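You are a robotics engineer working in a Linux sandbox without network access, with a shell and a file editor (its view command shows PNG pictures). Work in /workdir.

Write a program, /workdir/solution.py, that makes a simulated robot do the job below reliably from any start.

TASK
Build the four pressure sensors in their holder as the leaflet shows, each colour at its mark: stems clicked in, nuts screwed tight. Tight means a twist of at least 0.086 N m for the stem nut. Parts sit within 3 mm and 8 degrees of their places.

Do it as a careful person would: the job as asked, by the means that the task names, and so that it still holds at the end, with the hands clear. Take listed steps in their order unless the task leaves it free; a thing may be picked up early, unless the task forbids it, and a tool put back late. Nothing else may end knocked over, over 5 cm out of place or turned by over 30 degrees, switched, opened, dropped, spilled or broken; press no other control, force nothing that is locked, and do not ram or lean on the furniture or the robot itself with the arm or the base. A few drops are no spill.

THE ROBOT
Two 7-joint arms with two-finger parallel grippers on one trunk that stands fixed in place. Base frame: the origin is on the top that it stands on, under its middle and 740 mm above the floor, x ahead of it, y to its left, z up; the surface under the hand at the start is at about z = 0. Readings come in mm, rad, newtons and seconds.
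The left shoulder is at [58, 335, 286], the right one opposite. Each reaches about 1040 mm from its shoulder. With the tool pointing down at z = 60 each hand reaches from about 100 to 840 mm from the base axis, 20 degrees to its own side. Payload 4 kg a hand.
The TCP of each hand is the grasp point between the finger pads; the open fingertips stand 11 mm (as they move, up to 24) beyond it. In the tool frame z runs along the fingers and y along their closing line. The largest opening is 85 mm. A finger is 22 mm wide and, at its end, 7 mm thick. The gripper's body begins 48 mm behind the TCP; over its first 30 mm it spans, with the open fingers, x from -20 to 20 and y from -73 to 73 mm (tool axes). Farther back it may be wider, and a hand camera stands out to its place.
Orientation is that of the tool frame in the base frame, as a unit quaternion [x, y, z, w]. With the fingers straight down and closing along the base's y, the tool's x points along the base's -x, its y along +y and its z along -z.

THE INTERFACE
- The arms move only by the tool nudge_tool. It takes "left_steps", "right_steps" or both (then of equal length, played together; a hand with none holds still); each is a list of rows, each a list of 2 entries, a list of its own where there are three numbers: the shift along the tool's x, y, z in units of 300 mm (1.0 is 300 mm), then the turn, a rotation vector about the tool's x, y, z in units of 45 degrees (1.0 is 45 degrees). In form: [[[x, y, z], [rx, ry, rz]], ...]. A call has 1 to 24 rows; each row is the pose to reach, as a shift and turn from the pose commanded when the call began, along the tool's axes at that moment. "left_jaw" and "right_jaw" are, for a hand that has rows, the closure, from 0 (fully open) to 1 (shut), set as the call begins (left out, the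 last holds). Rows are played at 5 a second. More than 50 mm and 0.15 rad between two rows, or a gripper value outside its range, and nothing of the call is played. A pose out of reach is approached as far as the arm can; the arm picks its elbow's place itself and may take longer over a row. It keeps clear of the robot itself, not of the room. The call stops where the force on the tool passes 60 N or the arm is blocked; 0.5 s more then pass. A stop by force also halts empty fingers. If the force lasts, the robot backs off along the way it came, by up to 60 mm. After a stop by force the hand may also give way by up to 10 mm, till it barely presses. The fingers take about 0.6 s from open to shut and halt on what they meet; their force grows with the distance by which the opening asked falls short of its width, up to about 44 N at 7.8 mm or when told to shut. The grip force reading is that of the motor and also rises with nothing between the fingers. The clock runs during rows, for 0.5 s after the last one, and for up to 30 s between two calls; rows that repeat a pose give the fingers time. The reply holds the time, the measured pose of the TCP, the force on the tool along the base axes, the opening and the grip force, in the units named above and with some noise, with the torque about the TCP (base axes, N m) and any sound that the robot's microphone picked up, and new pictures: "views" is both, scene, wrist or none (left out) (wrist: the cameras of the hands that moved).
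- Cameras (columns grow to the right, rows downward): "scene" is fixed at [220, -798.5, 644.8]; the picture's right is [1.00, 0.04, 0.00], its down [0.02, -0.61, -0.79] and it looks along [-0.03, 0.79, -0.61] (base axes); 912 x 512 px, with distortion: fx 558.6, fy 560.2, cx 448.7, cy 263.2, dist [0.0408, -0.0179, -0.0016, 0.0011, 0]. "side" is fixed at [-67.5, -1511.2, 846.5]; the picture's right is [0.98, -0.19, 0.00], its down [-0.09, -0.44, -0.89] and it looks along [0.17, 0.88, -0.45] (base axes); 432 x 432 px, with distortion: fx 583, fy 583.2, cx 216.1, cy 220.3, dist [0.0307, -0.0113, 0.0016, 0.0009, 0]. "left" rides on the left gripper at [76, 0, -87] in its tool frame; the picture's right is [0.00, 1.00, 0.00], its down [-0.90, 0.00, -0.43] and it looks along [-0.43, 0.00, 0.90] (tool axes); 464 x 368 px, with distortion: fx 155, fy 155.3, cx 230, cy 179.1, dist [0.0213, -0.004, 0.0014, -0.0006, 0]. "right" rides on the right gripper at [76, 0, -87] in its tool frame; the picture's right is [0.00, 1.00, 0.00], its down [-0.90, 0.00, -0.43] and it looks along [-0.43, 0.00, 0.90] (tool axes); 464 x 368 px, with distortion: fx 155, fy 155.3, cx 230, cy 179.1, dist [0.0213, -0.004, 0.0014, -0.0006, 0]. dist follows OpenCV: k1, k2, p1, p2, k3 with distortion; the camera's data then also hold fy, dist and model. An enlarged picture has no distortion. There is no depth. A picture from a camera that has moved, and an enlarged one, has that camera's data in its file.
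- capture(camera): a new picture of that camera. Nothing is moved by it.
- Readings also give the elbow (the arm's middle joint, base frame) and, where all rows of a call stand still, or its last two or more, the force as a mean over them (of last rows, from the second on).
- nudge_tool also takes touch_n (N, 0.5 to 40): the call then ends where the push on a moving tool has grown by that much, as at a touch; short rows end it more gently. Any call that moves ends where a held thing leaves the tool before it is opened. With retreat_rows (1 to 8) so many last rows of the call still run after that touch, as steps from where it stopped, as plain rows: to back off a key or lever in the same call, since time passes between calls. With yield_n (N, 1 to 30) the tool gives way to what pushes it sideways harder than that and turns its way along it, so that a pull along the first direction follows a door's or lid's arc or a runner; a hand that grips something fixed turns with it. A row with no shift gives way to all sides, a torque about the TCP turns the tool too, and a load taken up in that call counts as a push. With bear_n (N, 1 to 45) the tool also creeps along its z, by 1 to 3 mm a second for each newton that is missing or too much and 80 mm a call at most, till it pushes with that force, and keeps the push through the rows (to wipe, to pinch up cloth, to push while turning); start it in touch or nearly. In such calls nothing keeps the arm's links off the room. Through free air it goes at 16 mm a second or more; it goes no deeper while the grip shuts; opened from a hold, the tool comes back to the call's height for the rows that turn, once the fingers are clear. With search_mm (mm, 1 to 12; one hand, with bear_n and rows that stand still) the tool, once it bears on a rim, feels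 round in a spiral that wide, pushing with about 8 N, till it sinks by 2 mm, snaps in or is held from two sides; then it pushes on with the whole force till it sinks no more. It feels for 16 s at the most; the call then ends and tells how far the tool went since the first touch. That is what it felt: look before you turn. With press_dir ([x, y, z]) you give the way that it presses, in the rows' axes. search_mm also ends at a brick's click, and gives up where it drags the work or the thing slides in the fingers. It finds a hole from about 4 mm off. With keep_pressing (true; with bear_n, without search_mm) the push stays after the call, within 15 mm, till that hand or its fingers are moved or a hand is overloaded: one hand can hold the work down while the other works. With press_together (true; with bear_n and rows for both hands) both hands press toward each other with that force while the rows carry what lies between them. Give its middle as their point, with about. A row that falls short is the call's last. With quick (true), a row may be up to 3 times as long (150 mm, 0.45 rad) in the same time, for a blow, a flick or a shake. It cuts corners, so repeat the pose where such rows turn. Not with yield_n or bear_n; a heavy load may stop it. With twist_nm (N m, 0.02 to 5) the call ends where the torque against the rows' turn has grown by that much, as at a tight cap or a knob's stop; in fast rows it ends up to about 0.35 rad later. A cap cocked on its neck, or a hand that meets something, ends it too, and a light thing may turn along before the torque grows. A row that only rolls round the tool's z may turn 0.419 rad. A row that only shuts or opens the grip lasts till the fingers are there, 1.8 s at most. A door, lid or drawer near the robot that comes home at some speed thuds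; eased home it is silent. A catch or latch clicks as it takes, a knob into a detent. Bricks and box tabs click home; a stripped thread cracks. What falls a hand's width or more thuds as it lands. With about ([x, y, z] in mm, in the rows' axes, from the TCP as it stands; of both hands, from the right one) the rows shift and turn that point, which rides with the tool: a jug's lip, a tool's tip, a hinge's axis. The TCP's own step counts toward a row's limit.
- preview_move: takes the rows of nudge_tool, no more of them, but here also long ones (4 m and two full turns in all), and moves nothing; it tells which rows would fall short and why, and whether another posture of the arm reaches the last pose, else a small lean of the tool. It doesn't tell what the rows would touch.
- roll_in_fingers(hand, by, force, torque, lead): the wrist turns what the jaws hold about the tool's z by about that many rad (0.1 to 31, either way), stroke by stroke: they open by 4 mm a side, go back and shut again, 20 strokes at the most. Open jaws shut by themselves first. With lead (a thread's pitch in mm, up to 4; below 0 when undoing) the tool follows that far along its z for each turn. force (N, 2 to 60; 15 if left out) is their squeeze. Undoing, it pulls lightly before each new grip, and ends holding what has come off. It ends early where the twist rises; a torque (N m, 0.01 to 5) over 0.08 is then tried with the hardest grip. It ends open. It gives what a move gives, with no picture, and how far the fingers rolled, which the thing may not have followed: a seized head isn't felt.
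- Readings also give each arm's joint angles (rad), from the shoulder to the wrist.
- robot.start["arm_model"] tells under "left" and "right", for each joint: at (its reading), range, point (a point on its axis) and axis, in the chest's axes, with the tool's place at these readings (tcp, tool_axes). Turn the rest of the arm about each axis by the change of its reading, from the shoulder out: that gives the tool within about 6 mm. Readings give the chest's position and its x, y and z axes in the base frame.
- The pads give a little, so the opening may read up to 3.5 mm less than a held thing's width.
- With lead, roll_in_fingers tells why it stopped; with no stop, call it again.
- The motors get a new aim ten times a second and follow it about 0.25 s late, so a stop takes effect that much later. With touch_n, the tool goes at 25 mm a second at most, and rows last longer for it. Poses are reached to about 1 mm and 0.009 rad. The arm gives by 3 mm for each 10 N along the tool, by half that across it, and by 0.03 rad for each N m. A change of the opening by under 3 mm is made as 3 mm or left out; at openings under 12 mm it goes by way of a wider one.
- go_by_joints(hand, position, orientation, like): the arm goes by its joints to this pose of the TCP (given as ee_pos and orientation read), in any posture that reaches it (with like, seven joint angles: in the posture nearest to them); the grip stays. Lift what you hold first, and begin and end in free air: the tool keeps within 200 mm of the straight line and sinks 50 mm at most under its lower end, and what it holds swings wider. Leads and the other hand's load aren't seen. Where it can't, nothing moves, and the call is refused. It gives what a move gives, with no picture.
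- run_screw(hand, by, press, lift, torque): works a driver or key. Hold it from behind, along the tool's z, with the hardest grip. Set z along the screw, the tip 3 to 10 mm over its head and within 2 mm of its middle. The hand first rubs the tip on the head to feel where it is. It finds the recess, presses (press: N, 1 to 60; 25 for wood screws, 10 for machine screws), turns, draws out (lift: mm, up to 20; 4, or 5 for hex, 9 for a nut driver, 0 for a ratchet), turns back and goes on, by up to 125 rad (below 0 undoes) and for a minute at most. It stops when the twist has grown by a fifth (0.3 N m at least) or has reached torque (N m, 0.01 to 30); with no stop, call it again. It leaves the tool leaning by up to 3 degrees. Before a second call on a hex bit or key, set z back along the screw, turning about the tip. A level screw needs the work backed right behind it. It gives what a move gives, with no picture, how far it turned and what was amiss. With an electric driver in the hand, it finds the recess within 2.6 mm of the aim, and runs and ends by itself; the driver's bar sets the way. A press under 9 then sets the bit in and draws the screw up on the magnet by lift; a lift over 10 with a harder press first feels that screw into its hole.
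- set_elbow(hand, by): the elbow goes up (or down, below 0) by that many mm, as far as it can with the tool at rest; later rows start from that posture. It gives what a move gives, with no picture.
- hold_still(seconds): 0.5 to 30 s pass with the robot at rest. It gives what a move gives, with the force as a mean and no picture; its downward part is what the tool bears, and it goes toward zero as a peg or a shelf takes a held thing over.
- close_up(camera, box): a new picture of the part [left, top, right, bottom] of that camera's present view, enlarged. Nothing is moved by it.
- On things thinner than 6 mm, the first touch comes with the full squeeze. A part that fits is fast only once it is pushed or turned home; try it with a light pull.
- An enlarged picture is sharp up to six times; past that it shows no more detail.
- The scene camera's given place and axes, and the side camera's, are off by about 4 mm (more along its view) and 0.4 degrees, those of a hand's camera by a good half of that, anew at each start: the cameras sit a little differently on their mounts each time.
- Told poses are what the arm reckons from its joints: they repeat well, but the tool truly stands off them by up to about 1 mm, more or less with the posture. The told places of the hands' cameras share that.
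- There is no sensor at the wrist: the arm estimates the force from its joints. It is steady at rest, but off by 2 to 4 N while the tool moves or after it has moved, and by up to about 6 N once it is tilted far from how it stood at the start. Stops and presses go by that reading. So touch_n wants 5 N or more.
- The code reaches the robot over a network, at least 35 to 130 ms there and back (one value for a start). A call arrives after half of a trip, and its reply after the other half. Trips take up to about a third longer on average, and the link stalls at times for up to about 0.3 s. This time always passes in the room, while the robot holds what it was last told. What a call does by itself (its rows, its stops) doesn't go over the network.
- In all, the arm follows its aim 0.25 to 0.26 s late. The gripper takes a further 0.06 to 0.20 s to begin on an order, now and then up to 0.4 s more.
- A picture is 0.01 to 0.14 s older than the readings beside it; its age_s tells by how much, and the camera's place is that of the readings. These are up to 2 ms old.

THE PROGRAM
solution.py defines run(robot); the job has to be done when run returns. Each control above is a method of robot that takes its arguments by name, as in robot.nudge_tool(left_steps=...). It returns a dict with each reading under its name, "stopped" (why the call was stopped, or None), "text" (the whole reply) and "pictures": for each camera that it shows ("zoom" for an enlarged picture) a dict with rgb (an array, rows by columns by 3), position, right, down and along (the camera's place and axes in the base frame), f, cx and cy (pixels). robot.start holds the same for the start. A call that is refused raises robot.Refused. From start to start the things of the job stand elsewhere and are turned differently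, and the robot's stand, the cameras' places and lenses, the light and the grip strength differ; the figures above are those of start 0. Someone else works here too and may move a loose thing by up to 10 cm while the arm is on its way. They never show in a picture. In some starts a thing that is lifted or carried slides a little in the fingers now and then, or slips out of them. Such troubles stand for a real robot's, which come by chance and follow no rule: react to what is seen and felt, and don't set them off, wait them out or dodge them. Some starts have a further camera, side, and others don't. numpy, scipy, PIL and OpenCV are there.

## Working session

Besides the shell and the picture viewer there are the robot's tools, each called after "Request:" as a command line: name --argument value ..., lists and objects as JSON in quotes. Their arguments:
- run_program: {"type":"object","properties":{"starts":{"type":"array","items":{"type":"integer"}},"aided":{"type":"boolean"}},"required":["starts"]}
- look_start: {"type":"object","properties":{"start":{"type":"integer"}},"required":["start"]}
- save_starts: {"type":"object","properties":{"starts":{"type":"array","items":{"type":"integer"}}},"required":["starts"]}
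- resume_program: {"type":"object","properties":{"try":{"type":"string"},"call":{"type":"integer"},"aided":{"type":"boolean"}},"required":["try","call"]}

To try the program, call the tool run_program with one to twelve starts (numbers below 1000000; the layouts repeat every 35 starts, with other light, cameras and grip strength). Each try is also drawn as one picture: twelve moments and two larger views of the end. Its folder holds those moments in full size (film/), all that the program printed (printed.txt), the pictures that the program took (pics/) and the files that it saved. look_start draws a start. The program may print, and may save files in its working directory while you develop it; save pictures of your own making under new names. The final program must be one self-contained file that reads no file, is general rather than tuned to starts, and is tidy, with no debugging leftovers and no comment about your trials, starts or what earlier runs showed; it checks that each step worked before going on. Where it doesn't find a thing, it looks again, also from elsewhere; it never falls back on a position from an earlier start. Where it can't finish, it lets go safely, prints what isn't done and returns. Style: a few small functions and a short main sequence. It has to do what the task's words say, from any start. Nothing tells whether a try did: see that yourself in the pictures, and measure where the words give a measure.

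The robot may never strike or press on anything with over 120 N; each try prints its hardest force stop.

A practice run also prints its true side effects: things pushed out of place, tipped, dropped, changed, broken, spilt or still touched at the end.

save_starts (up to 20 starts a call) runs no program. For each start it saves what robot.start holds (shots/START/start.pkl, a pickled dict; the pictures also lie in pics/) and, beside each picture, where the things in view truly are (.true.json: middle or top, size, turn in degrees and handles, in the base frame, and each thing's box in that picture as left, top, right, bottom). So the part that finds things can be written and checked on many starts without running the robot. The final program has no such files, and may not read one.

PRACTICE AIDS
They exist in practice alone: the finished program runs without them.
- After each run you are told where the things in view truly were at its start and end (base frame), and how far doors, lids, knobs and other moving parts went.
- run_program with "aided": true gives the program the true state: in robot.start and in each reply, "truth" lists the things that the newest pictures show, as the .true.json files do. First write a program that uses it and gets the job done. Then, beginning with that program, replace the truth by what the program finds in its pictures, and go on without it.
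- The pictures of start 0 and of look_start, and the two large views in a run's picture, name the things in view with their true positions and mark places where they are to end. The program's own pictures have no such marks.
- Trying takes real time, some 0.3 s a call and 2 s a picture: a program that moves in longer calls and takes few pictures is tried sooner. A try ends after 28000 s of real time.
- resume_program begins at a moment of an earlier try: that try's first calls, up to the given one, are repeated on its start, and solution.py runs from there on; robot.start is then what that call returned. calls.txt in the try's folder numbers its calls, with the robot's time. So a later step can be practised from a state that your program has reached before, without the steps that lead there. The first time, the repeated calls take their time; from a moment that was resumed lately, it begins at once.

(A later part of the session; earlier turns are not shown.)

```bash
cd /workdir && ls src dev && wc -l src/* && cat src/a_geom.py src/b_*.py
```

```text
dev:
fast.py
wrap.py

src:
a_geom.py
b_shapes.py
c_vision.py
d_scene.py
e_robot.py
f_job.py
  147 src/a_geom.py
  216 src/b_shapes.py
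  160 src/c_vision.py
  174 src/d_scene.py
  238 src/e_robot.py
  345 src/f_job.py
 1280 total
"""Builds four pressure sensors in their holder: sensors, stems, grommets, nuts. Lengths in mm, angles in rad."""
from contextlib import suppress
from dataclasses import dataclass, replace
from functools import lru_cache
from itertools import cycle, islice, pairwise, permutations, product

import cv2
import numpy as np
from numpy.linalg import inv, norm
from scipy.spatial import ConvexHull
from scipy.spatial.transform import Rotation as Rot

X, Y, UP = np.eye(3)
DEG = np.pi / 180


# ---------------------------------------------------------------- geometry

def unit(v):
    v = np.asarray(v, float)
    return v / np.maximum(norm(v, axis=-1, keepdims=True), 1e-9)


def wrap(angle, period=2 * np.pi):
    return (angle + period / 2) % period - period / 2


def turn(axis, angle):
    """Rotation matrix about a unit axis; a stack of them for an array of angles."""
    k = np.cross(np.eye(3), axis)
    angle = np.asarray(angle, float)[..., None, None]
    return np.eye(3) + np.sin(angle) * k + (1 - np.cos(angle)) * (k @ k)


def frame(rotation=np.eye(3), origin=(0, 0, 0)):
    rotation, origin = np.asarray(rotation, float), np.asarray(origin, float)
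    out = np.zeros(np.broadcast_shapes(rotation.shape[:-2], origin.shape[:-1]) + (4, 4))
    out[..., :3, :3], out[..., :3, 3], out[..., 3, 3] = rotation, origin, 1
    return out


def carried(pose, points):
    """Points given in a frame (or a stack of frames), in the frame's parent."""
    return points @ np.swapaxes(pose[..., :3, :3], -1, -2) + pose[..., None, :3, 3]


def local(pose, points):
    return (points - pose[:3, 3]) @ pose[:3, :3]


def shifted(pose, shift):
    return frame(origin=shift) @ pose


def grid(*axes):
    return np.stack(np.meshgrid(*axes, indexing="ij"), -1).reshape(-1, len(axes)).astype(float)


def span(low, high, step):
    return np.linspace(low, high, int(np.ceil(abs(high - low) / step - 1e-6)) + 1)


def raised(pose, height):
    return shifted(pose, height * UP)


def spins(count):
    return frame(turn(UP, np.arange(count) * 2 * np.pi / count))


def angle_between(first, second):
    return np.arccos(np.clip((np.sum(first[..., :3, :3] * second[..., :3, :3], (-1, -2)) - 1) / 2, -1, 1))


def gap_between(first, second):
    return norm(first[..., :3, 3] - second[..., :3, 3], axis=-1)


def strides(first, second, stride):
    """How many rows it takes to get from one pose to another."""
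    return np.maximum(gap_between(first, second) / stride, angle_between(first, second) / 0.13)


def between(first, last, shares):
    shares, swing = np.asarray(shares)[..., None], Rot.from_matrix(first[:3, :3].T @ last[:3, :3]).as_rotvec()
    return frame(first[:3, :3] @ Rot.from_rotvec(shares * swing).as_matrix(), first[:3, 3] + shares * (last - first)[:3, 3])


def line(first, last, stride=25):
    """The rows of a straight move."""
    return between(first, last, np.linspace(0, 1, int(strides(first, last, stride)) + 2)[1:])


def cheapest(costs, penalty):
    """The least total of cost and penalty, and its index; penalties are worked out only as far as needed."""
    totals, known = np.array(costs, float), set()
    while np.isfinite(totals).any():
        index = np.unravel_index(totals.argmin(), totals.shape)
        if index in known:
            return totals[index], index
        known.add(index)
        totals[index] += penalty(*index)
    return np.inf, (None,) * totals.ndim


class Linkage:
    """An arm with its elbow on top. A posture holds its heading, shoulder, elbow and three wrist angles."""

    COMFORT = np.array([[-1.8, 0.38, 0.6, -1.7, 0.4, -2.5], [1.8, 1.5, 2.35, 1.7, 1.7, 2.5]])
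    LEEWAY = np.array([[0.8, 0.22, 0.3, 0.8, 0.28, 0.4], [0.8, 0.5, 0.13, 0.8, 0.25, 0.4]])

    def __init__(self, model, chest):
        joints = carried(chest, np.array([*model["point"][1::2], model["tcp"]]))
        self.shoulder, (self.upper, self.fore, self.hand) = joints[0], norm(np.diff(joints, axis=0), axis=1)
        self.roll_sign = -np.sign(model["axis"][0][2])

    def wrists(self, poses):
        return poses[..., :3, 3] - self.hand * poses[..., :3, 2]

    def postures(self, poses):
        x, y, z = np.moveaxis(self.wrists(poses) - self.shoulder, -1, 0)
        cosine = (x * x + y * y + z * z - self.upper ** 2 - self.fore ** 2) / (2 * self.upper * self.fore)
        heading, bend = np.arctan2(y, x), np.arccos(np.clip(cosine, -1, 1))
        lean = np.arctan2(np.hypot(x, y), z) - np.arctan2(self.fore * np.sin(bend), self.upper + self.fore * np.cos(bend))
        hand = turn(Y, -lean - bend) @ turn(UP, -heading) @ poses[..., :3, :3] @ turn(UP, np.pi)
        return np.stack([heading, lean, bend, np.arctan2(hand[..., 1, 2], hand[..., 0, 2]),
                         np.arccos(np.clip(hand[..., 2, 2], -1, 1)), np.arctan2(hand[..., 2, 1], -hand[..., 2, 0])], -1)

    def forward(self, postures):
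        """The elbows' places and the tool's poses."""
        heading, lean, bend, twist, flex, roll = np.moveaxis(postures, -1, 0)
        upper = turn(UP, heading) @ turn(Y, lean)
        fore = upper @ turn(Y, bend)
        hand = fore @ turn(UP, twist) @ turn(Y, flex) @ turn(UP, roll + np.pi)
        elbows = self.shoulder + self.upper * upper[..., 2]
        return elbows, frame(hand, elbows + self.fore * fore[..., 2] + self.hand * hand[..., 2])

    def strain(self, postures):
        """0 for a comfortable posture, 1 close to a joint's limit."""
        return np.maximum((self.COMFORT[0] - postures) / self.LEEWAY[0],
                          (postures - self.COMFORT[1]) / self.LEEWAY[1]).max(-1).clip(0)

    def spine(self, poses):
        """Points along the forearm and the outer half of the upper arm."""
        elbows, shares = self.forward(self.postures(poses))[0], np.linspace(0, 1, 6)[:, None, None]
        return np.vstack([elbows + shares * (self.wrists(poses) - elbows),
                          elbows + shares * (self.shoulder - elbows) / 2]).reshape(-1, 3)


# ---------------------------------------------------------------- shapes

class Solid:
    """A convex piece of a thing; look names what sets it off from its background in a picture."""

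    def __init__(self, *loops, look=None):
        self.corners, self.look = np.vstack(loops), look
        self.planes = np.unique(ConvexHull(self.corners).equations.round(5), axis=0).astype(np.float32)

    def distance(self, points):
        return (self.planes[:, :3] @ points.T + self.planes[:, 3:]).max(0)

    def hides(self, eye, points, slack):
        """Which lines of sight enter the solid more than slack before their points."""
        rates = self.planes[:, :3] @ unit(points - eye).T + 1e-9
        crossings = -(self.planes[:, :3] @ eye + self.planes[:, 3])[:, None] / rates
        enter, leave = np.where(rates < 0, crossings, 0).max(0), np.where(rates > 0, crossings, np.inf).min(0)
        return enter < np.minimum(leave, norm(points - eye, axis=1) - slack)

    def rim(self, eye):
        """The corners on the contour, anticlockwise as the eye sees them."""
        rays = self.corners - eye
        ahead = unit(rays.mean(0))
        aside = unit(np.cross(ahead, rays[0] + 0.1))
        flat = rays @ np.stack([aside, np.cross(aside, ahead)], 1) / (rays @ ahead)[:, None]
        return self.corners[cv2.convexHull(np.float32(1000 * flat), returnPoints=False)[:, 0]]


def ring(radius, z, sides=18, x=0, y=0):
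    angles = np.arange(sides) * 2 * np.pi / sides
    return np.stack([x + radius * np.cos(angles), y + radius * np.sin(angles), np.full(sides, z)], 1)


def oblong(length, width, z, x=0, y=0):
    return np.array([[x + a * length / 2, y + b * width / 2, z] for a, b in ((1, 1), (-1, 1), (-1, -1), (1, -1))])


def block(length, width, low, high, x=0, y=0, look=None):
    return Solid(oblong(length, width, low, x, y), oblong(length, width, high, x, y), look=look)


def lathed(*profile, sides=18, look=None):
    return Solid(*[ring(radius, z, sides) for radius, z in profile], look=look)


@dataclass(eq=False)
class Shape:
    name: str
    solids: list
    prints: tuple = ()      # flat figures on it, each with its look
    grain: float = 2.0      # spacing of the points that trace its outline
    sides: int = 1          # in how many turns about its z it looks the same
    rests: tuple = ()       # ways to lie on a level support, the most useful first
    holds: tuple = ()       # closing direction, middle, width, drawback and play across the pads of each way to grip it
    seat: float = 0.0       # height of its foot when built in
    mouth: float = 0.0      # height of its foot where it begins to go in
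    berth: float = 0.0      # room that the arms leave round it

    def __post_init__(self):
        self.corners = np.vstack([solid.corners for solid in self.solids])
        self.middle = (self.corners.min(0) + self.corners.max(0)) / 2
        self.radius = norm(self.corners - self.middle, axis=1).max()
        self.height = self.corners[:, 2].max()


@dataclass(eq=False)
class Thing:
    shape: Shape
    pose: np.ndarray = None
    colour: str = "dark"

    @property
    def middle(self):
        return carried(self.pose, self.shape.middle)[0]

    @property
    def corners(self):
        return carried(self.pose, self.shape.corners)

    def at(self, pose):
        return replace(self, pose=pose)

    def distance(self, points):
        inside = np.float32(local(self.pose, points))
        return np.min([solid.distance(inside) for solid in self.shape.solids], 0)


@dataclass(eq=False)
class Part(Thing):
    name: str = ""
    base: Thing = None          # what it is built on
    seat: np.ndarray = None     # its place on the base
    after: Thing = None         # the part that has to be in before it
    placed: bool = False
    done: bool = False
    attempts: int = 0

    @property
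    def goal(self):
        return self.base.pose @ self.seat


def hidden(eye, points, things):
    """Which of the points the things hide from the eye."""
    covered, rays = np.zeros(len(points), bool), unit(points - eye)
    for thing in things:
        offset = thing.middle - eye
        if thing.shape is not TABLE and (offset @ offset - (rays @ offset) ** 2 < thing.shape.radius ** 2).any():
            own_eye, own_points = local(thing.pose, eye), local(thing.pose, points)
            for solid in thing.shape.solids:
                covered |= solid.hides(own_eye, own_points, 1.5)
    return covered


def resting(middle, height, axis=X, degrees=0):
    """A pose with the point at that height of the shape's axis above the origin."""
    return frame(turn(axis, degrees * DEG), height * UP) @ frame(origin=-middle * UP)


COLOURS = ("red", "yellow", "green", "blue")
POCKETS = (-105, -35, 35, 105)
MARK_ROW = -49
BAR_HOLES = (-75, -25, 25, 75)
ROUND = 24
HEXAGON = 7.4 / np.cos(30 * DEG)
SLOPE = turn(X, 63 * DEG)

SENSOR = Shape(
    "sensor",
    [Solid(oblong(50, 20, 0), oblong(50, 20, 17), *[oblong(a, b, z) for a, b in ((56, 20), (50, 26)) for z in (3, 14)],
           look="own")],
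    prints=[(oblong(9.2, 18.4, 17, x), "plain") for x in (-18, 18)] + [(ring(4.8, 17), "dark")],
    grain=4, sides=2, seat=8, mouth=15,
    rests=[resting(8.5, 8.5), resting(8.5, 13, X, 90), resting(8.5, 8.5, X, 180), resting(8.5, 28, Y, 90)],
    holds=[(Y, (x, 0, z), 26, abs(x) / 20, 8) for x in (-14, 0, 14) for z in (6, 12)]
    + [(X, (0, 0, z), 56, 0.7, 8) for z in (6, 12)] + [(UP, (0, y, 8.5), 17, 1, 8) for y in (-4, 4)])
STEM = Shape(
    "stem",
    [lathed((3, 0), (4.45, 1.5), (4.45, 9), look="brass"), lathed((8, 9), (8, 12), look="own"),
     lathed((5, 12), (5, 39), (3.7, 41), look="own"), lathed((3.7, 41), (3.7, 54), look="own")],
    sides=ROUND, seat=16, mouth=25,
    rests=[resting(27, 6.4, Y, 96)],
    holds=[(Y, (0, 0, 33), 10, 0, 8), (Y, (0, 0, 25), 10, 0, 8), (Y, (0, 0, 48), 7.4, 2, 8), (Y, (0, 0, 10.5), 16, 2, 8)]
    + [(turn(Y, -6 * DEG) @ turn(X, skew * DEG) @ end, (0, 0, 27), width, 1.5 + abs(skew) / 10, 8 - abs(skew) / 5)
       for skew, width in ((0, 54.4), (11, 54.4), (-11, 54.4), (22, 53), (-22, 53)) for end in (UP, -UP)])
GROMMET = Shape(
    "grommet", [lathed((7.9, 0), (8.9, 1), (8.9, 8), (7.9, 9), look="dark")],
    prints=[(ring(5.7, 8.3), "dark"), (ring(5.7, 0.7)[::-1], "dark")],
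    sides=ROUND, seat=28, mouth=70,
    rests=[resting(4.5, 4.5), resting(4.5, 8.9, X, 90)],
    holds=[(Y, (0, 0, 6), 17.8, 0, 6)])
BORE = replace(GROMMET, solids=[Solid(GROMMET.corners)])     # its sharp edge tells a grommet from a shadow
NUT = Shape(
    "nut", [lathed((9, 0), (9, 2), look="own"), lathed((HEXAGON, 2), (HEXAGON, 20), (7.6, 21), sides=6, look="own")],
    grain=1.5, sides=6, seat=37, mouth=70,
    rests=[resting(10.5, 10.5), resting(10.5, 8.3, X, 95), resting(10.5, 10.5, X, 180)],
    holds=[(Y, (0, 0, 12), 14.8, 0, 8), (Y, (0, 0, 17), 14.8, 0.5, 8), (X, (0, 0, 12), 2 * HEXAGON, 4, 6)])
HOLDER = Shape(
    "holder",
    [block(340, 106, 0, 8, y=-9), block(280, 72, 8, 15)]
    + [Solid(ring(5, 8, 6, x, y), ring(5, 11.5, 6, x, y)) for x in (-159, 159) for y in (34, -50)],
    prints=[(oblong(44, 20, 8.3, x, MARK_ROW), "vivid") for x in POCKETS], grain=4)
POCKET_RIMS = replace(HOLDER, prints=HOLDER.prints + [(oblong(27.2, 57, 15, x), "any") for x in POCKETS], grain=8)
MARK = Shape("mark", [block(44, 20, 0, 1)])
BAR = Shape("stem block", [block(200, 44, 0, 16, look="wood")],
            prints=[(ring(4.8, 16, x=x), "dark") for x in BAR_HOLES], grain=8, sides=2)
CARTON = Shape("carton", [block(150, 120, 0, 80, look="wood")], grain=15, sides=2, berth=12)
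LEAFLET = Shape("leaflet", [Solid(oblong(420, 193, 0, y=96.5), oblong(420, 297, 0, y=148.5) @ SLOPE.T)],
                prints=[(oblong(420, 297, 1, y=148.5) @ SLOPE.T, "light"), (oblong(135, 43, 1, 125, 66) @ SLOPE.T, "dark")],
                grain=25, berth=8)
TABLE = Shape("table", [block(4000, 4000, -50, 0)])
TRUNK = Shape("trunk", [lathed((51, 0), (51, 60)), block(180, 48, 76, 96, x=-20), Solid(ring(18, 96), ring(18, 950, x=-180))],
              berth=8)
COLUMN = Shape("column", [lathed((47, 0), (47, 335))], berth=8)
HAND = Shape("idle hand", [lathed((80, -360), (80, 25))], berth=25)
UPPER_ARM = Shape("idle arm", [lathed((55, 0), (55, 470))], berth=20)
FIXTURES = [Thing(TABLE, frame()), Thing(TRUNK, frame())] + [Thing(COLUMN, frame(origin=(60, y, 0))) for y in (-330, 330)]


def fingertip(opening):
    """How far the fingertips stand beyond the TCP."""
    return np.sqrt(57.15 ** 2 - (opening / 2 - 6) ** 2) - 32.8


@lru_cache(None)
def gripper(opening):
    """The hand at that opening: the fingers as its camera sees them, and balls (centre, radius) that fill all of it."""
    half, tip = opening / 2, fingertip(opening)
    finger = [(11, half, half + 7, tip - 40, tip, 1), (9, half + 7, half + 14, tip - 40, tip - 7, 2),
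              (11, half + 7, half + 20, tip - 40, tip - 20, 4), (20, half + 2, half + 28, tip - 62, tip - 33, 8),
              (20, half / 2 + 4, max(half + 32, 66), -90, tip - 58, 12)]
    boxes = [((-x, min(side * a, side * b), back), (x, max(side * a, side * b), front), radius)
             for x, a, b, back, front, radius in finger for side in (-1, 1)] + [((-30, -38, -90), (30, 38, -48), 14)]
    fingers = Shape("hand", [Solid(grid(*zip(low, high))) for low, high, _ in boxes])
    boxes += [((-60, -18, -116), (103, 18, -74), 12), ((-40, -40, -140), (40, 40, -76), 20),
              ((20, -47, -175), (85, 47, -135), 14), ((-46, -46, -350), (46, 46, -120), 46)]
    balls = [grid(*[span(a + radius, b - radius, max(5, 1.3 * radius)) for a, b in zip(low, high)], [radius])
             for low, high, radius in boxes]
    return fingers, np.vstack(balls)


@lru_cache(None)
def grasps(shape):
    """The tool poses, in a part's frame, in which the pads can hold it, with the width and drawback of each."""
    found = []
    for (closing, middle, width, drawback, play), angle, aside, depth in product(
            shape.holds, span(0, 345, 15) * DEG, span(-1, 1, 0.5), (2.5, 4.5, 6.5)):
        ahead = turn(closing, angle) @ unit(np.cross(closing, np.eye(3)[abs(closing).argmin()]))
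        tool = frame(np.stack([np.cross(closing, ahead), closing, ahead], 1), middle)
        tool = tool @ frame(origin=(aside * play, 0, depth - fingertip(width)))
        corners = (local(tool, shape.corners)[:, None] + grid([-1, 1], [0], [-1, 1])).reshape(-1, 3)
        if Thing(gripper(width)[0], frame()).distance(corners).min() > -0.3:
            found.append((tool, width, drawback + 0.8 * aside ** 2 + 3 / depth))
    return [np.array(column) for column in zip(*found)]
```

```bash
cd /workdir && cat src/c_*.py
```

```text
# ---------------------------------------------------------------- pictures

HUES = {"red": (-3, 22), "yellow": (-83, 14), "green": (-148, 22), "blue": (125, 32), "wood": (-55, 13),
        "brass": (-72, 22)}


class View:
    """An undistorted picture with its camera's pose; screens are the things known to stand in it."""

    def __init__(self, picture, correction=np.eye(4), screens=()):
        axes = Rot.from_matrix(np.stack([picture[name] for name in ("right", "down", "along")], 1)).as_matrix()
        self.pose = frame(axes, picture["position"]) @ correction
        self.f, self.centre = picture["f"], np.array([picture["cx"], picture["cy"]]) - 0.33
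        self.rgb, self.screens, self.layers = np.float32(picture["rgb"]), list(screens), {}

    @property
    def eye(self):
        return self.pose[:3, 3]

    def pixels(self, points):
        inside = local(self.pose, points)
        return np.float32(inside[..., :2] * (self.f / np.maximum(inside[..., 2:], 1e-3)) + self.centre)

    def shows(self, points, margin=0):
        pixels = self.pixels(points)
        return ((pixels >= margin) & (pixels <= np.array(self.rgb.shape[1::-1]) - 1 - margin)).all(-1)

    def sample(self, image, points):
        """The image at a table of points; nan outside the picture."""
        return cv2.remap(image, self.pixels(points), None, cv2.INTER_LINEAR, borderValue=(np.nan,) * 3)

    def layer(self, look):
        """How much each pixel has that look; a clear edge is a step of 1."""
        if not self.layers:
            smooth = cv2.GaussianBlur(self.rgb, (0, 0), 0.7)
            tints = (smooth[::4, ::4] + 1).reshape(-1, 3)
            tints /= tints.mean(1, keepdims=True)
            cast = np.median(tints[np.ptp(tints, axis=1) <= max(0.3, np.ptp(tints, axis=1).min())], 0)
            burnt = np.clip((smooth[..., 1:2] - 225) / 25, 0, 1)
            red, green, blue = cv2.split(np.log(smooth / (cast + burnt * (1 - cast)) + 8))
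            strength, self.hue = cv2.cartToPolar(red - green, blue - green, angleInDegrees=True)
            light = 3 * np.log(cv2.transform(smooth, np.full((1, 3), 1 / 3)) + 8)
            self.layers = {"vivid": np.clip((strength - 0.15) / 0.3, 0, 1), "light": light, "dark": -light}
            self.layers["plain"] = 1 - self.layers["vivid"]
        if look not in self.layers:
            hue, width = HUES[look]
            self.layers[look] = self.layers["vivid"] * np.clip((width - abs(wrap(self.hue - hue, 360))) / 6 + 0.5, 0, 1)
        return self.layers[look]

    def contrast(self, look, points, outward):
        if look == "any":
            return abs(self.contrast("light", points, outward))
        layer = self.layer(look)
        return np.clip(self.sample(layer, points - outward) - self.sample(layer, points + outward), -1, 1)

    def outline(self, thing, others=()):
        """A thing's edges, look by look: points on them, the outward directions there, and which are in sight."""
        eye, solids, edges = local(thing.pose, self.eye), thing.shape.solids, {}
        loops = [(solid.rim(eye), solid.look, solid) for solid in solids if solid.look]
        loops += [(loop, look, None) for loop, look in thing.shape.prints if np.linalg.det(eye - loop[:3]) > 0]
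        for loop, look, owner in loops:
            sides = np.roll(loop, -1, 0) - loop
            lengths = np.r_[0, np.cumsum(norm(np.cross(sides, unit(eye - loop)), axis=1) + 1e-6)]
            places = np.interp(np.arange(0.5, lengths[-1] / thing.shape.grain) * thing.shape.grain, lengths,
                               np.arange(len(lengths)))
            index = places.astype(int) % len(loop)
            points = loop[index] + (places % 1)[:, None] * sides[index]
            outward = unit(np.cross(sides[index], eye - points))
            bare = np.ones(len(points), bool)
            for solid in solids:
                if owner and solid.look and solid is not owner:
                    bare &= ~solid.hides(eye, points + 0.7 * outward, -np.inf)
            edges.setdefault(thing.colour if look == "own" else look, []).append(np.hstack([points, outward])[bare])
        for look, found in edges.items():
            found = np.vstack(found)
            points, outward = carried(thing.pose, found[:, :3]), found[:, 3:] @ thing.pose[:3, :3].T
            seen = ~self.hidden(np.vstack([points + outward, points - outward]), others).reshape(2, -1).any(0)
            if len(points):
                yield look, points, outward, seen

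    def hidden(self, points, others=()):
        return hidden(self.eye, points, [*self.screens, *others])

    def edge(self, look, points, outward, reach):
        """How far outward of each point the picture shows that edge, how clearly, and a pixel's size there."""
        pixel = np.median(local(self.pose, points)[:, 2]) / self.f
        steps = np.linspace(-1, 1, 21) * max(reach, 2 * pixel)
        near = max(0.8 * pixel, steps[1] - steps[0]) * outward
        line = points + steps[:, None, None] * outward
        slope = norm(self.sample(self.rgb, line + near) - self.sample(self.rgb, line - near), axis=2)
        strength = np.nan_to_num(slope / (slope + 40) * np.clip(2 * self.contrast(look, line, 2.5 * near), 0, 1))
        peak = strength.max(0)
        weights = np.maximum(strength - 0.75 * peak, 0) + 1e-9
        return steps @ weights / weights.sum(0), np.clip(peak / 0.15 - 0.3, 0, 1), pixel


def search(views, thing, poses, shifts, probe, others=()):
    """Of the poses, each moved by each of the shifts, the one whose outline shows best, and its score (1 at most)."""
    best = -1.0, None
    for pose in poses:
        edges = [(view.contrast(look, points + shifts[:, None], probe * outward), seen)
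                 for view in views for look, points, outward, seen in view.outline(thing.at(pose), others)]
        if edges:
            contrasts, seen = map(np.hstack, zip(*edges))
            pictured = np.isfinite(contrasts)
            count = 0.65 * pictured[:, seen].sum(1) + 0.35 * np.maximum(pictured.sum(1), len(seen) / len(views))
            scores = np.nansum(contrasts[:, seen], 1) / count
            if scores.max() > best[0]:
                best = scores.max(), shifted(pose, shifts[scores.argmax()])
    return best


def likeness(views, thing, others=(), probe=1.2):
    return search(views, thing, [thing.pose], np.zeros((1, 3)), probe, others)[0]


def freedom(slide, swing, axes=np.eye(3)):
    """How far a thing may be off along (mm) and about (degrees) the given axes."""
    return np.kron(np.eye(2), axes) * np.r_[slide, np.multiply(swing, DEG)]


def fit(views, thing, spread, others=(), reaches=(3, 2, 1, 1)):
    """The thing, slid and turned until its outline lies on the edges in the pictures."""
    used = np.zeros(6)
    for reach in reaches:
        rows, middle = [np.zeros((0, 9))], thing.middle
        for view in views:
            for look, points, outward, seen in view.outline(thing, others):
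                gaps, clear, pixel = view.edge(look, points, outward, reach)
                rates = np.hstack([outward, np.cross(points - middle, outward)]) @ spread
                rows.append(np.c_[rates, gaps, clear * seen, np.full(len(gaps), 0.15 + 0.5 * abs(pixel))])
        rows, step = np.vstack(rows), np.zeros(6)
        rates, (gaps, clear, noise) = rows[:, :6], rows[:, 6:].T
        for tolerance in (1, 0.5, 0.25, 0.1):
            weights = clear / noise ** 2 / (1 + ((gaps - rates @ step) / (noise + tolerance * reach)) ** 2) ** 2
            step = np.linalg.solve((rates.T * weights) @ rates + np.eye(6), rates.T @ (weights * gaps) - used)
        used += step
        move = spread @ step
        thing = thing.at(frame(Rot.from_rotvec(move[3:]).as_matrix(), middle + move[:3]) @ shifted(thing.pose, -middle))
    return thing


def pad_faces(opening):
    """The light side faces of both fingers, which the hand's camera sees."""
    end = fingertip(opening) - 4.52
    faces = [oblong(34.07, 5.1, 11, 34.07 / 2 - end, side * (opening / 2 + 4.13)) @ turn(Y, 90 * DEG).T for side in (-1, 1)]
    return Shape("pads", [Solid(*faces, np.zeros((1, 3)))], prints=[(face, "light") for face in faces], grain=1.2)


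def calibrate(views, tool, opening):
    """What has to be added to the told pose of a hand's camera for the fingers to show where they are."""
    pads = Thing(pad_faces(opening), tool)
    for view in views:
        view.screens.clear()
    for shifts in grid(*[span(-9, 9, 0.8)] * 3), grid([0], [0], span(-5, 5, 0.2)):
        pose = search(views, pads, [pads.pose], shifts @ tool[:3, :3].T, 0.6)[1]
        pads = fit(views, pads.at(frame(tool[:3, :3], pose[:3, 3])), freedom([3] * 3, [0.3] * 3), reaches=(0.8, 0.5, 0.3))
    return inv(views[0].pose) @ tool @ inv(pads.pose) @ views[0].pose
```

```bash
cd /workdir && cat src/d_*.py src/e_*.py
```

```text
# ---------------------------------------------------------------- finding things

LEVEL = freedom([10, 10, 0], [0, 0, 10])
EVERYWHERE = ((-60, 1200), (-780, 780))


def patches(views, look, known, area=EVERYWHERE, height=8, step=3):
    """Connected groups of places at that height that have the look and are not covered by a known thing."""
    axes = [span(*limits, step) for limits in area]
    cells = grid(*axes, [height]).reshape(len(axes[0]), -1, 3)
    marked = np.zeros(cells.shape[:2], bool)
    for view in views:
        layer = view.layer(look)
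        if look == "dark":
            width = int(30 * view.f / view.eye[2]) | 1
            layer = cv2.morphologyEx(layer, cv2.MORPH_TOPHAT, np.ones((width, width))) / 4
        found = view.sample(layer, cells) > 0.5
        found[found] = (unit(view.eye - cells[found])[:, 2] > 0.6) & ~view.hidden(cells[found], known)
        marked |= found
    for thing in known:
        marked[marked] = thing.distance(cells[marked]) > 4
    marked = cv2.morphologyEx(np.uint8(marked), cv2.MORPH_CLOSE, np.ones((3, 3)))
    count, labels = cv2.connectedComponents(marked)
    stout = cv2.erode(marked, np.ones((2, 2))) > 0
    return [cells[labels == label] for label in np.unique(labels[stout])]


def best_views(views, points):
    """The views that show any of the points from the camera place that looks on them most steeply."""
    points = np.reshape(points, (-1, 3))
    showing = [view for view in views if view.shows(points).any()]

    def merit(view):
        alike = [other for other in showing if norm(other.eye - view.eye) < 85]
        shown = np.any([other.shows(points, 12) for other in alike], 0) & ~view.hidden(points)
        return unit(view.eye - points.mean(0))[2] + shown.mean(), alike

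    return max(map(merit, showing), key=lambda pair: pair[0], default=(0, []))[1]


def support(things, places):
    """The height of the holder, block or sensor that is well under each place."""
    heights = np.arange(0.5, 26)
    columns = (places[:, None] * [1, 1, 0] + grid([-3, 3], [-3, 3], heights)).reshape(-1, 3)
    filled = np.zeros(len(columns), bool)
    for thing in things:
        if thing.shape in (HOLDER, BAR, SENSOR):
            filled |= thing.distance(columns) < 0
    return (filled.reshape(len(places), 4, -1) * (heights + 0.5)).max(2).min(1)


def turnings(shape, rest, step):
    period = 2 * np.pi / (shape.sides if abs(rest[2, 2]) > 0.99 else 1)
    return frame(turn(UP, span(0, period, step)[:-1])) @ rest


def sockets(things):
    """The poses in which a stem can stand."""
    holes = {BAR: [(x, 0, 7) for x in BAR_HOLES], SENSOR: [(0, 0, 8)]}
    return [thing.pose @ frame(origin=hole) for thing in things for hole in holes.get(thing.shape, [])]


def match_patch(views, part, rest, cells, others):
    """The score and pose of the part, resting in that way, that best explains a patch."""
    size = np.ptp(carried(rest, part.shape.corners)[:, :2], axis=0).max()
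    views, place = best_views(views, cells), cells.mean(0) * [1, 1, 0]
    near = [other for other in others if other.distance(place[None])[0] < 60 + other.shape.height]
    matches = [search(views, part, [pose], grid(*[span(-6, 6, 2)] * 2, [0]), 3, near) for pose in sockets(near)
               if part.shape is STEM and norm(pose[:2, 3] - place[:2]) < 35]
    if views and norm(np.ptp(cells, axis=0)) > 0.45 * size:
        floor, rays = support(near, cells), views[0].eye - cells
        rise = floor + carried(rest, part.shape.middle)[0, 2] - cells[:, 2]
        spots = np.c_[(cells + rays * (rise / rays[:, 2])[:, None])[:, :2], floor]
        place[2] = floor.max()
        matches.append(search(views, part, shifted(turnings(part.shape, rest, 9 / size), place), spots - place, 3, near))
    score, pose = best_of(matches, 0.3)
    if pose is None:
        return 0.0, None
    part = fit(views, part.at(pose), LEVEL, near, reaches=(3, 2))
    if part.shape is GROMMET:
        score = likeness(views, Thing(BORE, part.pose), near, 0.6)
    return (score + likeness(views, part, near, 1.5)) / 2 - 0.1 * (rest is not part.shape.rests[0]), part.pose


def best_of(matches, least=0.0):
    return max([(least, None), *matches], key=lambda match: match[0])


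def track(views, thing, others, reach=5):
    """Corrects the pose of a thing that stands about where it was thought to; gives how well it shows there."""
    score, pose = search(views, thing, [thing.pose], grid(*[span(-reach, reach, 1)] * 2, [0]), 1.5, others)
    if score > 0.25:
        thing.pose = fit(views, thing.at(pose), freedom([3, 3, 0], [0, 0, 50 / thing.shape.radius]), others, (2, 1, 1)).pose
    return score


def settle(views, part, others):
    """The pose of a part seen from two places: level on its support, unless it is seen to lean on something."""
    level = fit(views, part, LEVEL, others)
    if all(other.distance(level.corners).min() > 3 for other in others if other.shape is not TABLE):
        return level.pose
    spread = freedom([5] * 3, [10, 10, 10 * (part.shape.sides < ROUND)], level.pose[:3, :3])
    free = fit(views, level, spread, others, (4, 3, 2, 1, 1))
    gain = likeness(views, free, others, 0.7) - likeness(views, level, others, 0.7)
    return free.pose if gain > 0.03 and norm(free.corners[:, 2] - level.corners[:, 2], np.inf) > 4 else level.pose


def track_held(view, part, tool):
    """The pose of a part between the pads, where it may have slid."""
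    axes, middle = tool[:3, :3], part.middle
    poses = frame(turn(axes[:, 1], span(-24, 24, 4) * DEG), middle) @ shifted(part.pose, -middle)
    pose = search([view], part, poses, grid(span(-10, 10, 1), [0], span(-10, 14, 1)) @ axes.T, 1)[1]
    stayed = fit([view], part, freedom([1, 0.3, 1], [0.5, 1.5, 0.5], axes), reaches=(2, 1, 1))
    slid = fit([view], part.at(pose), freedom([4, 0.3, 4], [0.5, 5, 0.5], axes), reaches=(2, 1, 1))
    return slid.pose if likeness([view], slid, probe=0.8) > likeness([view], stayed, probe=0.8) + 0.15 else stayed.pose


def find_part(views, part, others, decoys=(), area=EVERYWHERE):
    """The score and pose of the best match of a part within an area; matches at the decoys count less."""
    alike = [other for other in others if other.shape.berth
             or (other.shape not in (TABLE, HOLDER, MARK) if part.shape is GROMMET else other.colour == part.colour)]
    groups, matches = [cells for cells in patches(views, part.colour, alike, area) if len(cells) < 600], []
    for rest in part.shape.rests:
        if best_of(matches)[0] < 0.7:
            matches += [(score - 0.15 * sum(gap_between(pose, decoy) < 25 for decoy in decoys), pose)
                        for score, pose in (match_patch(views, part, rest, cells, others) for cells in groups) if score]
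    return best_of(matches)


def find_holder(views):
    """The holder, by its row of four marks."""
    marks = [cells.mean(0) for colour in COLOURS for cells in patches(views, colour, []) if 30 < len(cells) < 400]
    matches = []
    for first, last in permutations(marks, 2):
        place, yaw = (first + last) / 2, np.arctan2(*(last - first)[1::-1])
        if abs(norm(last - first) - np.ptp(POCKETS)) < 25 and min(norm(mark - place) for mark in marks) < 45:
            poses = frame(turn(UP, yaw + span(-6, 6, 1.5) * DEG), place) @ frame(origin=[0, -MARK_ROW, -8])
            shifts = grid(*[span(-14, 14, 2)] * 2, [0])
            matches.append(search(best_views(views, [first, place, last]), Thing(POCKET_RIMS), poses, shifts, 2))
    pose = best_of(matches, 0.4)[1]
    return None if pose is None else fit(best_views(views, pose[:3, 3]), Thing(HOLDER, pose), LEVEL).pose


def find_marks(views, holder):
    """The colours of the holder's marks, in the order of its pockets."""
    def amount(colour, x):
        spots = carried(holder.pose, grid([x - 16, x + 16], span(-6, 6, 3) + MARK_ROW, [8.3]))
        return sum(np.nansum(view.sample(view.layer(colour), spots[None])) for view in views)

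    amounts = {(colour, x): amount(colour, x) for colour in COLOURS for x in POCKETS}
    return max(permutations(COLOURS), key=lambda colours: sum(map(amounts.get, zip(colours, POCKETS))))


def find_leaflet(views, holder):
    """The leaflet, which stands behind the holder and faces it."""
    leaflet = Thing(LEAFLET)
    poses = holder.pose @ frame(turn(UP, span(-40, 40, 3) * DEG), [0, 170, 0])
    shifts = grid(span(-360, 360, 10), span(-160, 160, 10), [0]) @ holder.pose[:3, :3].T
    return fit(views, leaflet.at(search(views, leaflet, poses, shifts, 9)[1]), 3 * LEVEL, reaches=(10, 6, 4)).pose


def find_wooden(views, shape, known):
    """The stem block or the carton, if it shows."""
    matches, step = [], shape.grain / 2
    for cells in patches(views, "wood", known, height=shape.height, step=step):
        place = cells.mean(0) * [1, 1, 0]
        if len(cells) * step ** 2 > 3000:
            poses, shifts = shifted(turnings(shape, frame(), 2 * step / shape.radius), place), cells * [1, 1, 0] - place
            matches.append(search(best_views(views, cells), Thing(shape), poses, shifts, step, known))
    pose = best_of(matches, 0.4)[1]
    return None if pose is None else fit(best_views(views, carried(pose, shape.corners)), Thing(shape, pose), LEVEL,
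                                         known, reaches=(2 * step, step, step / 2)).pose


# ---------------------------------------------------------------- the robot

DOWN = frame(np.diag([-1, 1, -1]))
ROWS = 24
TOUCH = 6       # N
SPREAD = 11     # by how much the fingers open to let go


class Trouble(Exception):
    """A step did not work."""


class NoWay(Trouble):
    """A step could not be planned."""


class Arm:
    def __init__(self, cell, side):
        start = cell.robot.start
        self.cell, self.side = cell, side
        self.links = Linkage(start["arm_model"][side], frame(np.transpose(start["chest axes"]), start["chest position"]))
        self.lens = View(cell.robot.capture(camera=side)["pictures"][side])
        self.lens.pose = inv(self.pose) @ self.lens.pose
        self.correction, self.aim = frame(), self.pose
        self.parking = frame(turn(UP, np.pi), self.links.shoulder + [470, 0, 80]) @ DOWN
        lean = turn(Y, self.links.postures(self.parking)[1])
        self.parked = [Thing(HAND, self.parking), Thing(UPPER_ARM, frame(lean, self.links.shoulder))]
        self.part = self.hold = self.width = None   # the part in the fingers, its pose in the tool frame, its width
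        self.shunned = []                           # poses that have not worked

    @property
    def pose(self):
        readings = self.cell.readings
        return frame(Rot.from_quat(readings[f"{self.side}_orientation"]).as_matrix(), readings[f"{self.side}_ee_pos"])

    @property
    def opening(self):
        return self.cell.readings[f"{self.side}_opening"]

    def call(self, control, aim=None, **arguments):
        """Uses a control that moves the arm; gives why it stopped early, if it did."""
        try:
            self.cell.readings = reply = getattr(self.cell.robot, control)(**arguments)
        except self.cell.robot.Refused as refusal:
            raise Trouble(refusal) from None
        self.cell.snapped |= "snap" in reply["text"].partition("heard")[2]
        stopped = reply["stopped"] or ""
        if aim is None or stopped or "out of reach" in reply["text"]:
            aim = self.pose
        self.aim = between(aim, self.pose, min(0.2 + gap_between(self.aim, aim) / 200, 1))
        if self.part:
            self.part.pose = self.pose @ self.hold
            if self.opening < self.width - 4 or "left the" in stopped:
                self.part = None
                raise Trouble("it slipped out of the fingers")
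        return stopped

    def steps(self, poses):
        """Poses as the controls take them, with the turns counted on past half a turn."""
        rows = inv(self.aim) @ poses
        turns = Rot.from_matrix(rows[:, :3, :3]).as_rotvec()
        for last, this in zip(turns, turns[1:]):
            this -= 2 * np.pi * unit(this) * (norm(this - last) > np.pi)
        return {f"{self.side}_steps": np.stack([rows[:, :3, 3] / 300, turns / (45 * DEG)], 1).tolist()}

    def follow(self, poses, **options):
        for first in range(0, len(poses), ROWS):
            rows = poses[first:first + ROWS]
            stopped = self.call("nudge_tool", rows[-1], **self.steps(rows), **options)
            if stopped or strides(self.aim, rows[-1], 35) > 0.14:
                return stopped or "out of reach"

    def move(self, *poses):
        """Goes straight from pose to pose and comes to rest."""
        stopped = self.follow(np.vstack([line(*leg, 45) for leg in pairwise([self.aim, *poses, *poses[-1:] * 2])]))
        if stopped:
            raise Trouble(f"the {self.side} arm fell short ({stopped})")

    def lower(self, pose, force=TOUCH):
        """Goes gently towards the pose until the hand meets that force; gives how far it is left above it."""
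        self.follow([*line(self.aim, pose, 1.9), pose], touch_n=force)
        return self.pose[2, 3] - pose[2, 3]

    def feel_in(self):
        """Feels round on the rim that the held part has met, until the part sinks in."""
        self.call("nudge_tool", **self.steps([self.aim] * 2), bear_n=10, search_mm=4, press_dir=(-self.aim[2, :3]).tolist())

    def grip(self, opening):
        self.follow([self.aim] * 3, **{f"{self.side}_jaw": float(np.clip(1 - opening / 85, 0, 1))})

    def release(self):
        self.part = None
        self.grip(self.opening + SPREAD)

    def put_down(self):
        self.lower(raised(self.aim, -self.aim[2, 3]))
        self.release()

    def close_up(self, box):
        picture = self.cell.robot.close_up(camera=self.side, box=[int(edge) for edge in box])["pictures"]["zoom"]
        return View(picture, self.correction, [Thing(gripper(round(self.opening))[0], self.pose)])

    def picture(self, points, border):
        """A close-up of the points and of that much round them."""
        pixels = self.lens.pixels(local(self.pose, points)[:, None] + border * np.array([X, -X, Y, -Y])).reshape(-1, 2)
        size = np.array(self.lens.rgb.shape[1::-1])
        half = size / 2 * np.clip((np.ptp(pixels, axis=0) / size).max(), 1 / 6, 1)
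        middle = np.clip((pixels.min(0) + pixels.max(0)) / 2, half, size - half)
        return self.close_up([*(middle - half), *(middle + half)])

    def clearance(self, poses, opening, things, load=None, berth=0):
        """The least room, up to 20 mm, between the things and the arm in any of the poses."""
        balls = gripper(round(opening))[1]
        if load:
            filling = grid(*[span(axis.min(), axis.max(), 8) for axis in load.shape.corners.T])
            balls = np.vstack([balls, np.c_[carried(self.hold, filling), np.zeros(len(filling))]])
        poses = poses.reshape(-1, 4, 4)
        spine = self.links.spine(poses)
        centres = np.vstack([*carried(poses, balls[:, :3]), spine])
        radii, room = np.r_[np.tile(balls[:, 3], len(poses)), np.full(len(spine), 55)], 20
        for thing in *things, *[link for arm in self.cell.arms if arm is not self for link in arm.parked]:
            near = np.flatnonzero(centres[:, 2] - radii < thing.middle[2] + thing.shape.radius + 20 + room)
            near = near[norm(centres[near] - thing.middle, axis=1) - radii[near] < thing.shape.radius + room]
            if len(near):
                room = min(room, (thing.distance(centres[near]) - 1.15 * radii[near]).min() - max(berth, thing.shape.berth))
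        return room

    def crowding(self, poses, opening, things):
        """A penalty for poses that come close to things; room underneath counts little."""
        if self.clearance(poses, opening, things) < 0.6:
            return np.inf
        return max(8 / self.clearance(raised(poses, 6), opening, things) - 1, 0)

    def effort(self, poses):
        """What speaks against each pose, things apart; infinite if the arm can't take it."""
        strain = self.links.strain(self.links.postures(poses))
        tilt, slant = np.arccos(np.clip(-poses[..., 2, 2], -1, 1)), abs(poses[..., 2, 1])
        cost = 3 * strain ** 2 + 1.5 * tilt ** 2 + 3 * slant + self.cell.outside(self.links.wrists(poses)) / 150
        for pose in self.shunned:
            cost = cost + 3 * np.exp(-(gap_between(poses, pose) / 60) ** 2 - (angle_between(poses, pose) / 0.5) ** 2)
        return np.where((strain < 1) & (tilt < 68 * DEG) & (poses[..., 2, :] @ [103, 0, -74, 1] > 15), cost, np.inf)

    def posture_at(self, pose):
        """The posture at a pose near the present one, with the roll counted on from the joint's reading."""
        posture, roll = self.links.postures(pose), self.links.roll_sign * self.cell.readings[f"{self.side}_joint angles"][-1]
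        posture[-1] = roll + wrap(posture[-1] - roll)
        return posture

    def way_to(self, poses):
        return abs(self.links.postures(poses) - self.posture_at(self.pose)) @ [0.3, 0.3, 0.3, 0.1, 0.1, 0.1]

    def crossing(self, first, last, straight):
        """The rows between two poses on which the joints turn evenly, with the TCP on an arc or kept straight."""
        ends, count = np.array([self.posture_at(first), self.links.postures(last)]), 20
        for _ in range(2):
            shares = np.linspace(0, 1, count + 1)[:, None]
            poses, kept = self.links.forward(ends[0] + shares * (ends[1] - ends[0]))[1], slice(0 if straight else 2, 3)
            poses[:, kept, 3] = first[kept, 3] + shares * (last - first)[kept, 3]
            count = int(count * strides(poses[1:], poses[:-1], 42).max()) + 1
        return poses

    def routes(self, goal):
        """Ways up, across and down to the goal that are clear of all things, the lowest first."""
        things = self.cell.others(self.part)
        for height in sorted({max(height, min(self.aim[2, 3], goal[2, 3])) for height in (70, 110, 150, 220, 300, 380)}):
            first, last = [raised(pose, max(height - pose[2, 3], 0)) for pose in (self.aim, goal)]
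            for straight, bearable in (True, 0.3), (False, 1.2), (True, 1.2):
                across = self.crossing(first, last, straight)
                strain = self.links.strain(self.links.postures(across))
                if (strain.max() < max(bearable, min(strain[[0, -1]].max() + 0.1, 1.2), strain[0] * bearable)
                        and self.clearance(across, self.opening, things, self.part, 8) > 0):
                    yield np.array([*line(self.aim, first), *across[1:-1], last, *line(last, goal)])
                    break

    def can_follow(self, poses):
        return "fall short" not in self.cell.robot.preview_move(**self.steps(poses))["text"]

    def raise_elbow(self):
        if norm(self.links.forward(self.links.postures(self.pose))[0] - self.cell.readings[f"{self.side}_elbow"]) > 50:
            self.call("set_elbow", hand=self.side, by=300)

    def travel(self, goal, *later):
        """Goes to the goal, if there is a way to it and on through the later poses."""
        for route in islice(self.routes(goal), 3):
            samples = route[np.unique(np.linspace(0, len(route) - 1, ROWS - len(later)).round().astype(int))]
            if self.can_follow([*samples, *later]):
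                self.move(*route)
                self.raise_elbow()
                return True
        return False

    def park(self):
        return gap_between(self.pose, self.parking) < 15 or self.travel(self.parking)


class Cell:
    """The robot and what is known of the things round it."""

    def __init__(self, robot):
        self.robot, self.readings, self.snapped = robot, robot.start, False
        self.arms = [Arm(self, side) for side in ("left", "right")]
        self.holder, self.leaflet, self.bar, self.carton = map(Thing, (HOLDER, LEAFLET, BAR, CARTON))
        self.marks, self.parts = [], []
        self.decoys = []                            # poses at which a part was thought to be, but was not
        self.swings = cycle((1, -1, 0.5, -0.5))     # turns of the camera for each further survey

    def others(self, *apart):
        things = [*FIXTURES, self.holder, self.leaflet, self.bar, self.carton, *self.marks, *self.parts]
        return [thing for thing in things if thing.pose is not None and thing not in apart]

    def doubt(self, part):
        self.decoys.append(part.pose)
        part.pose = None

    def outside(self, points):
        """How far the points lie outside the area that the known things span."""
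        hull = ConvexHull(np.vstack([thing.corners[:, :2] for thing in self.others() if thing.shape is not TABLE]))
        return (points[..., :2] @ hull.equations[:, :2].T + hull.equations[:, 2]).max(-1).clip(0)

    def best(self, options, costs, penalty):
        """Each option is a series of tool poses. Gives the least total cost, with its arm's and its option's index."""
        efforts = [arm.effort(options).max(1) + arm.way_to(options[:, 0]) + (np.inf if other.part else 0)
                   for arm, other in permutations(self.arms)]
        return cheapest(np.add(costs, efforts), lambda side, index: penalty(self.arms[side], index))

    def go_to_best(self, options, costs, penalty, limit=np.inf):
        """Takes an arm to the start of the best option that it can get to; gives the arm and the option's index."""
        penalty = lru_cache(None)(penalty)
        for _ in range(12):
            total, (side, index) = self.best(options, costs, penalty)
            if total >= limit:
                break
            if self.arms[1 - side].park() and self.arms[side].travel(*options[index]):
                return self.arms[side], index
            self.arms[side].shunned.append(options[index, 0])
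        raise NoWay("no hand can get there")
```

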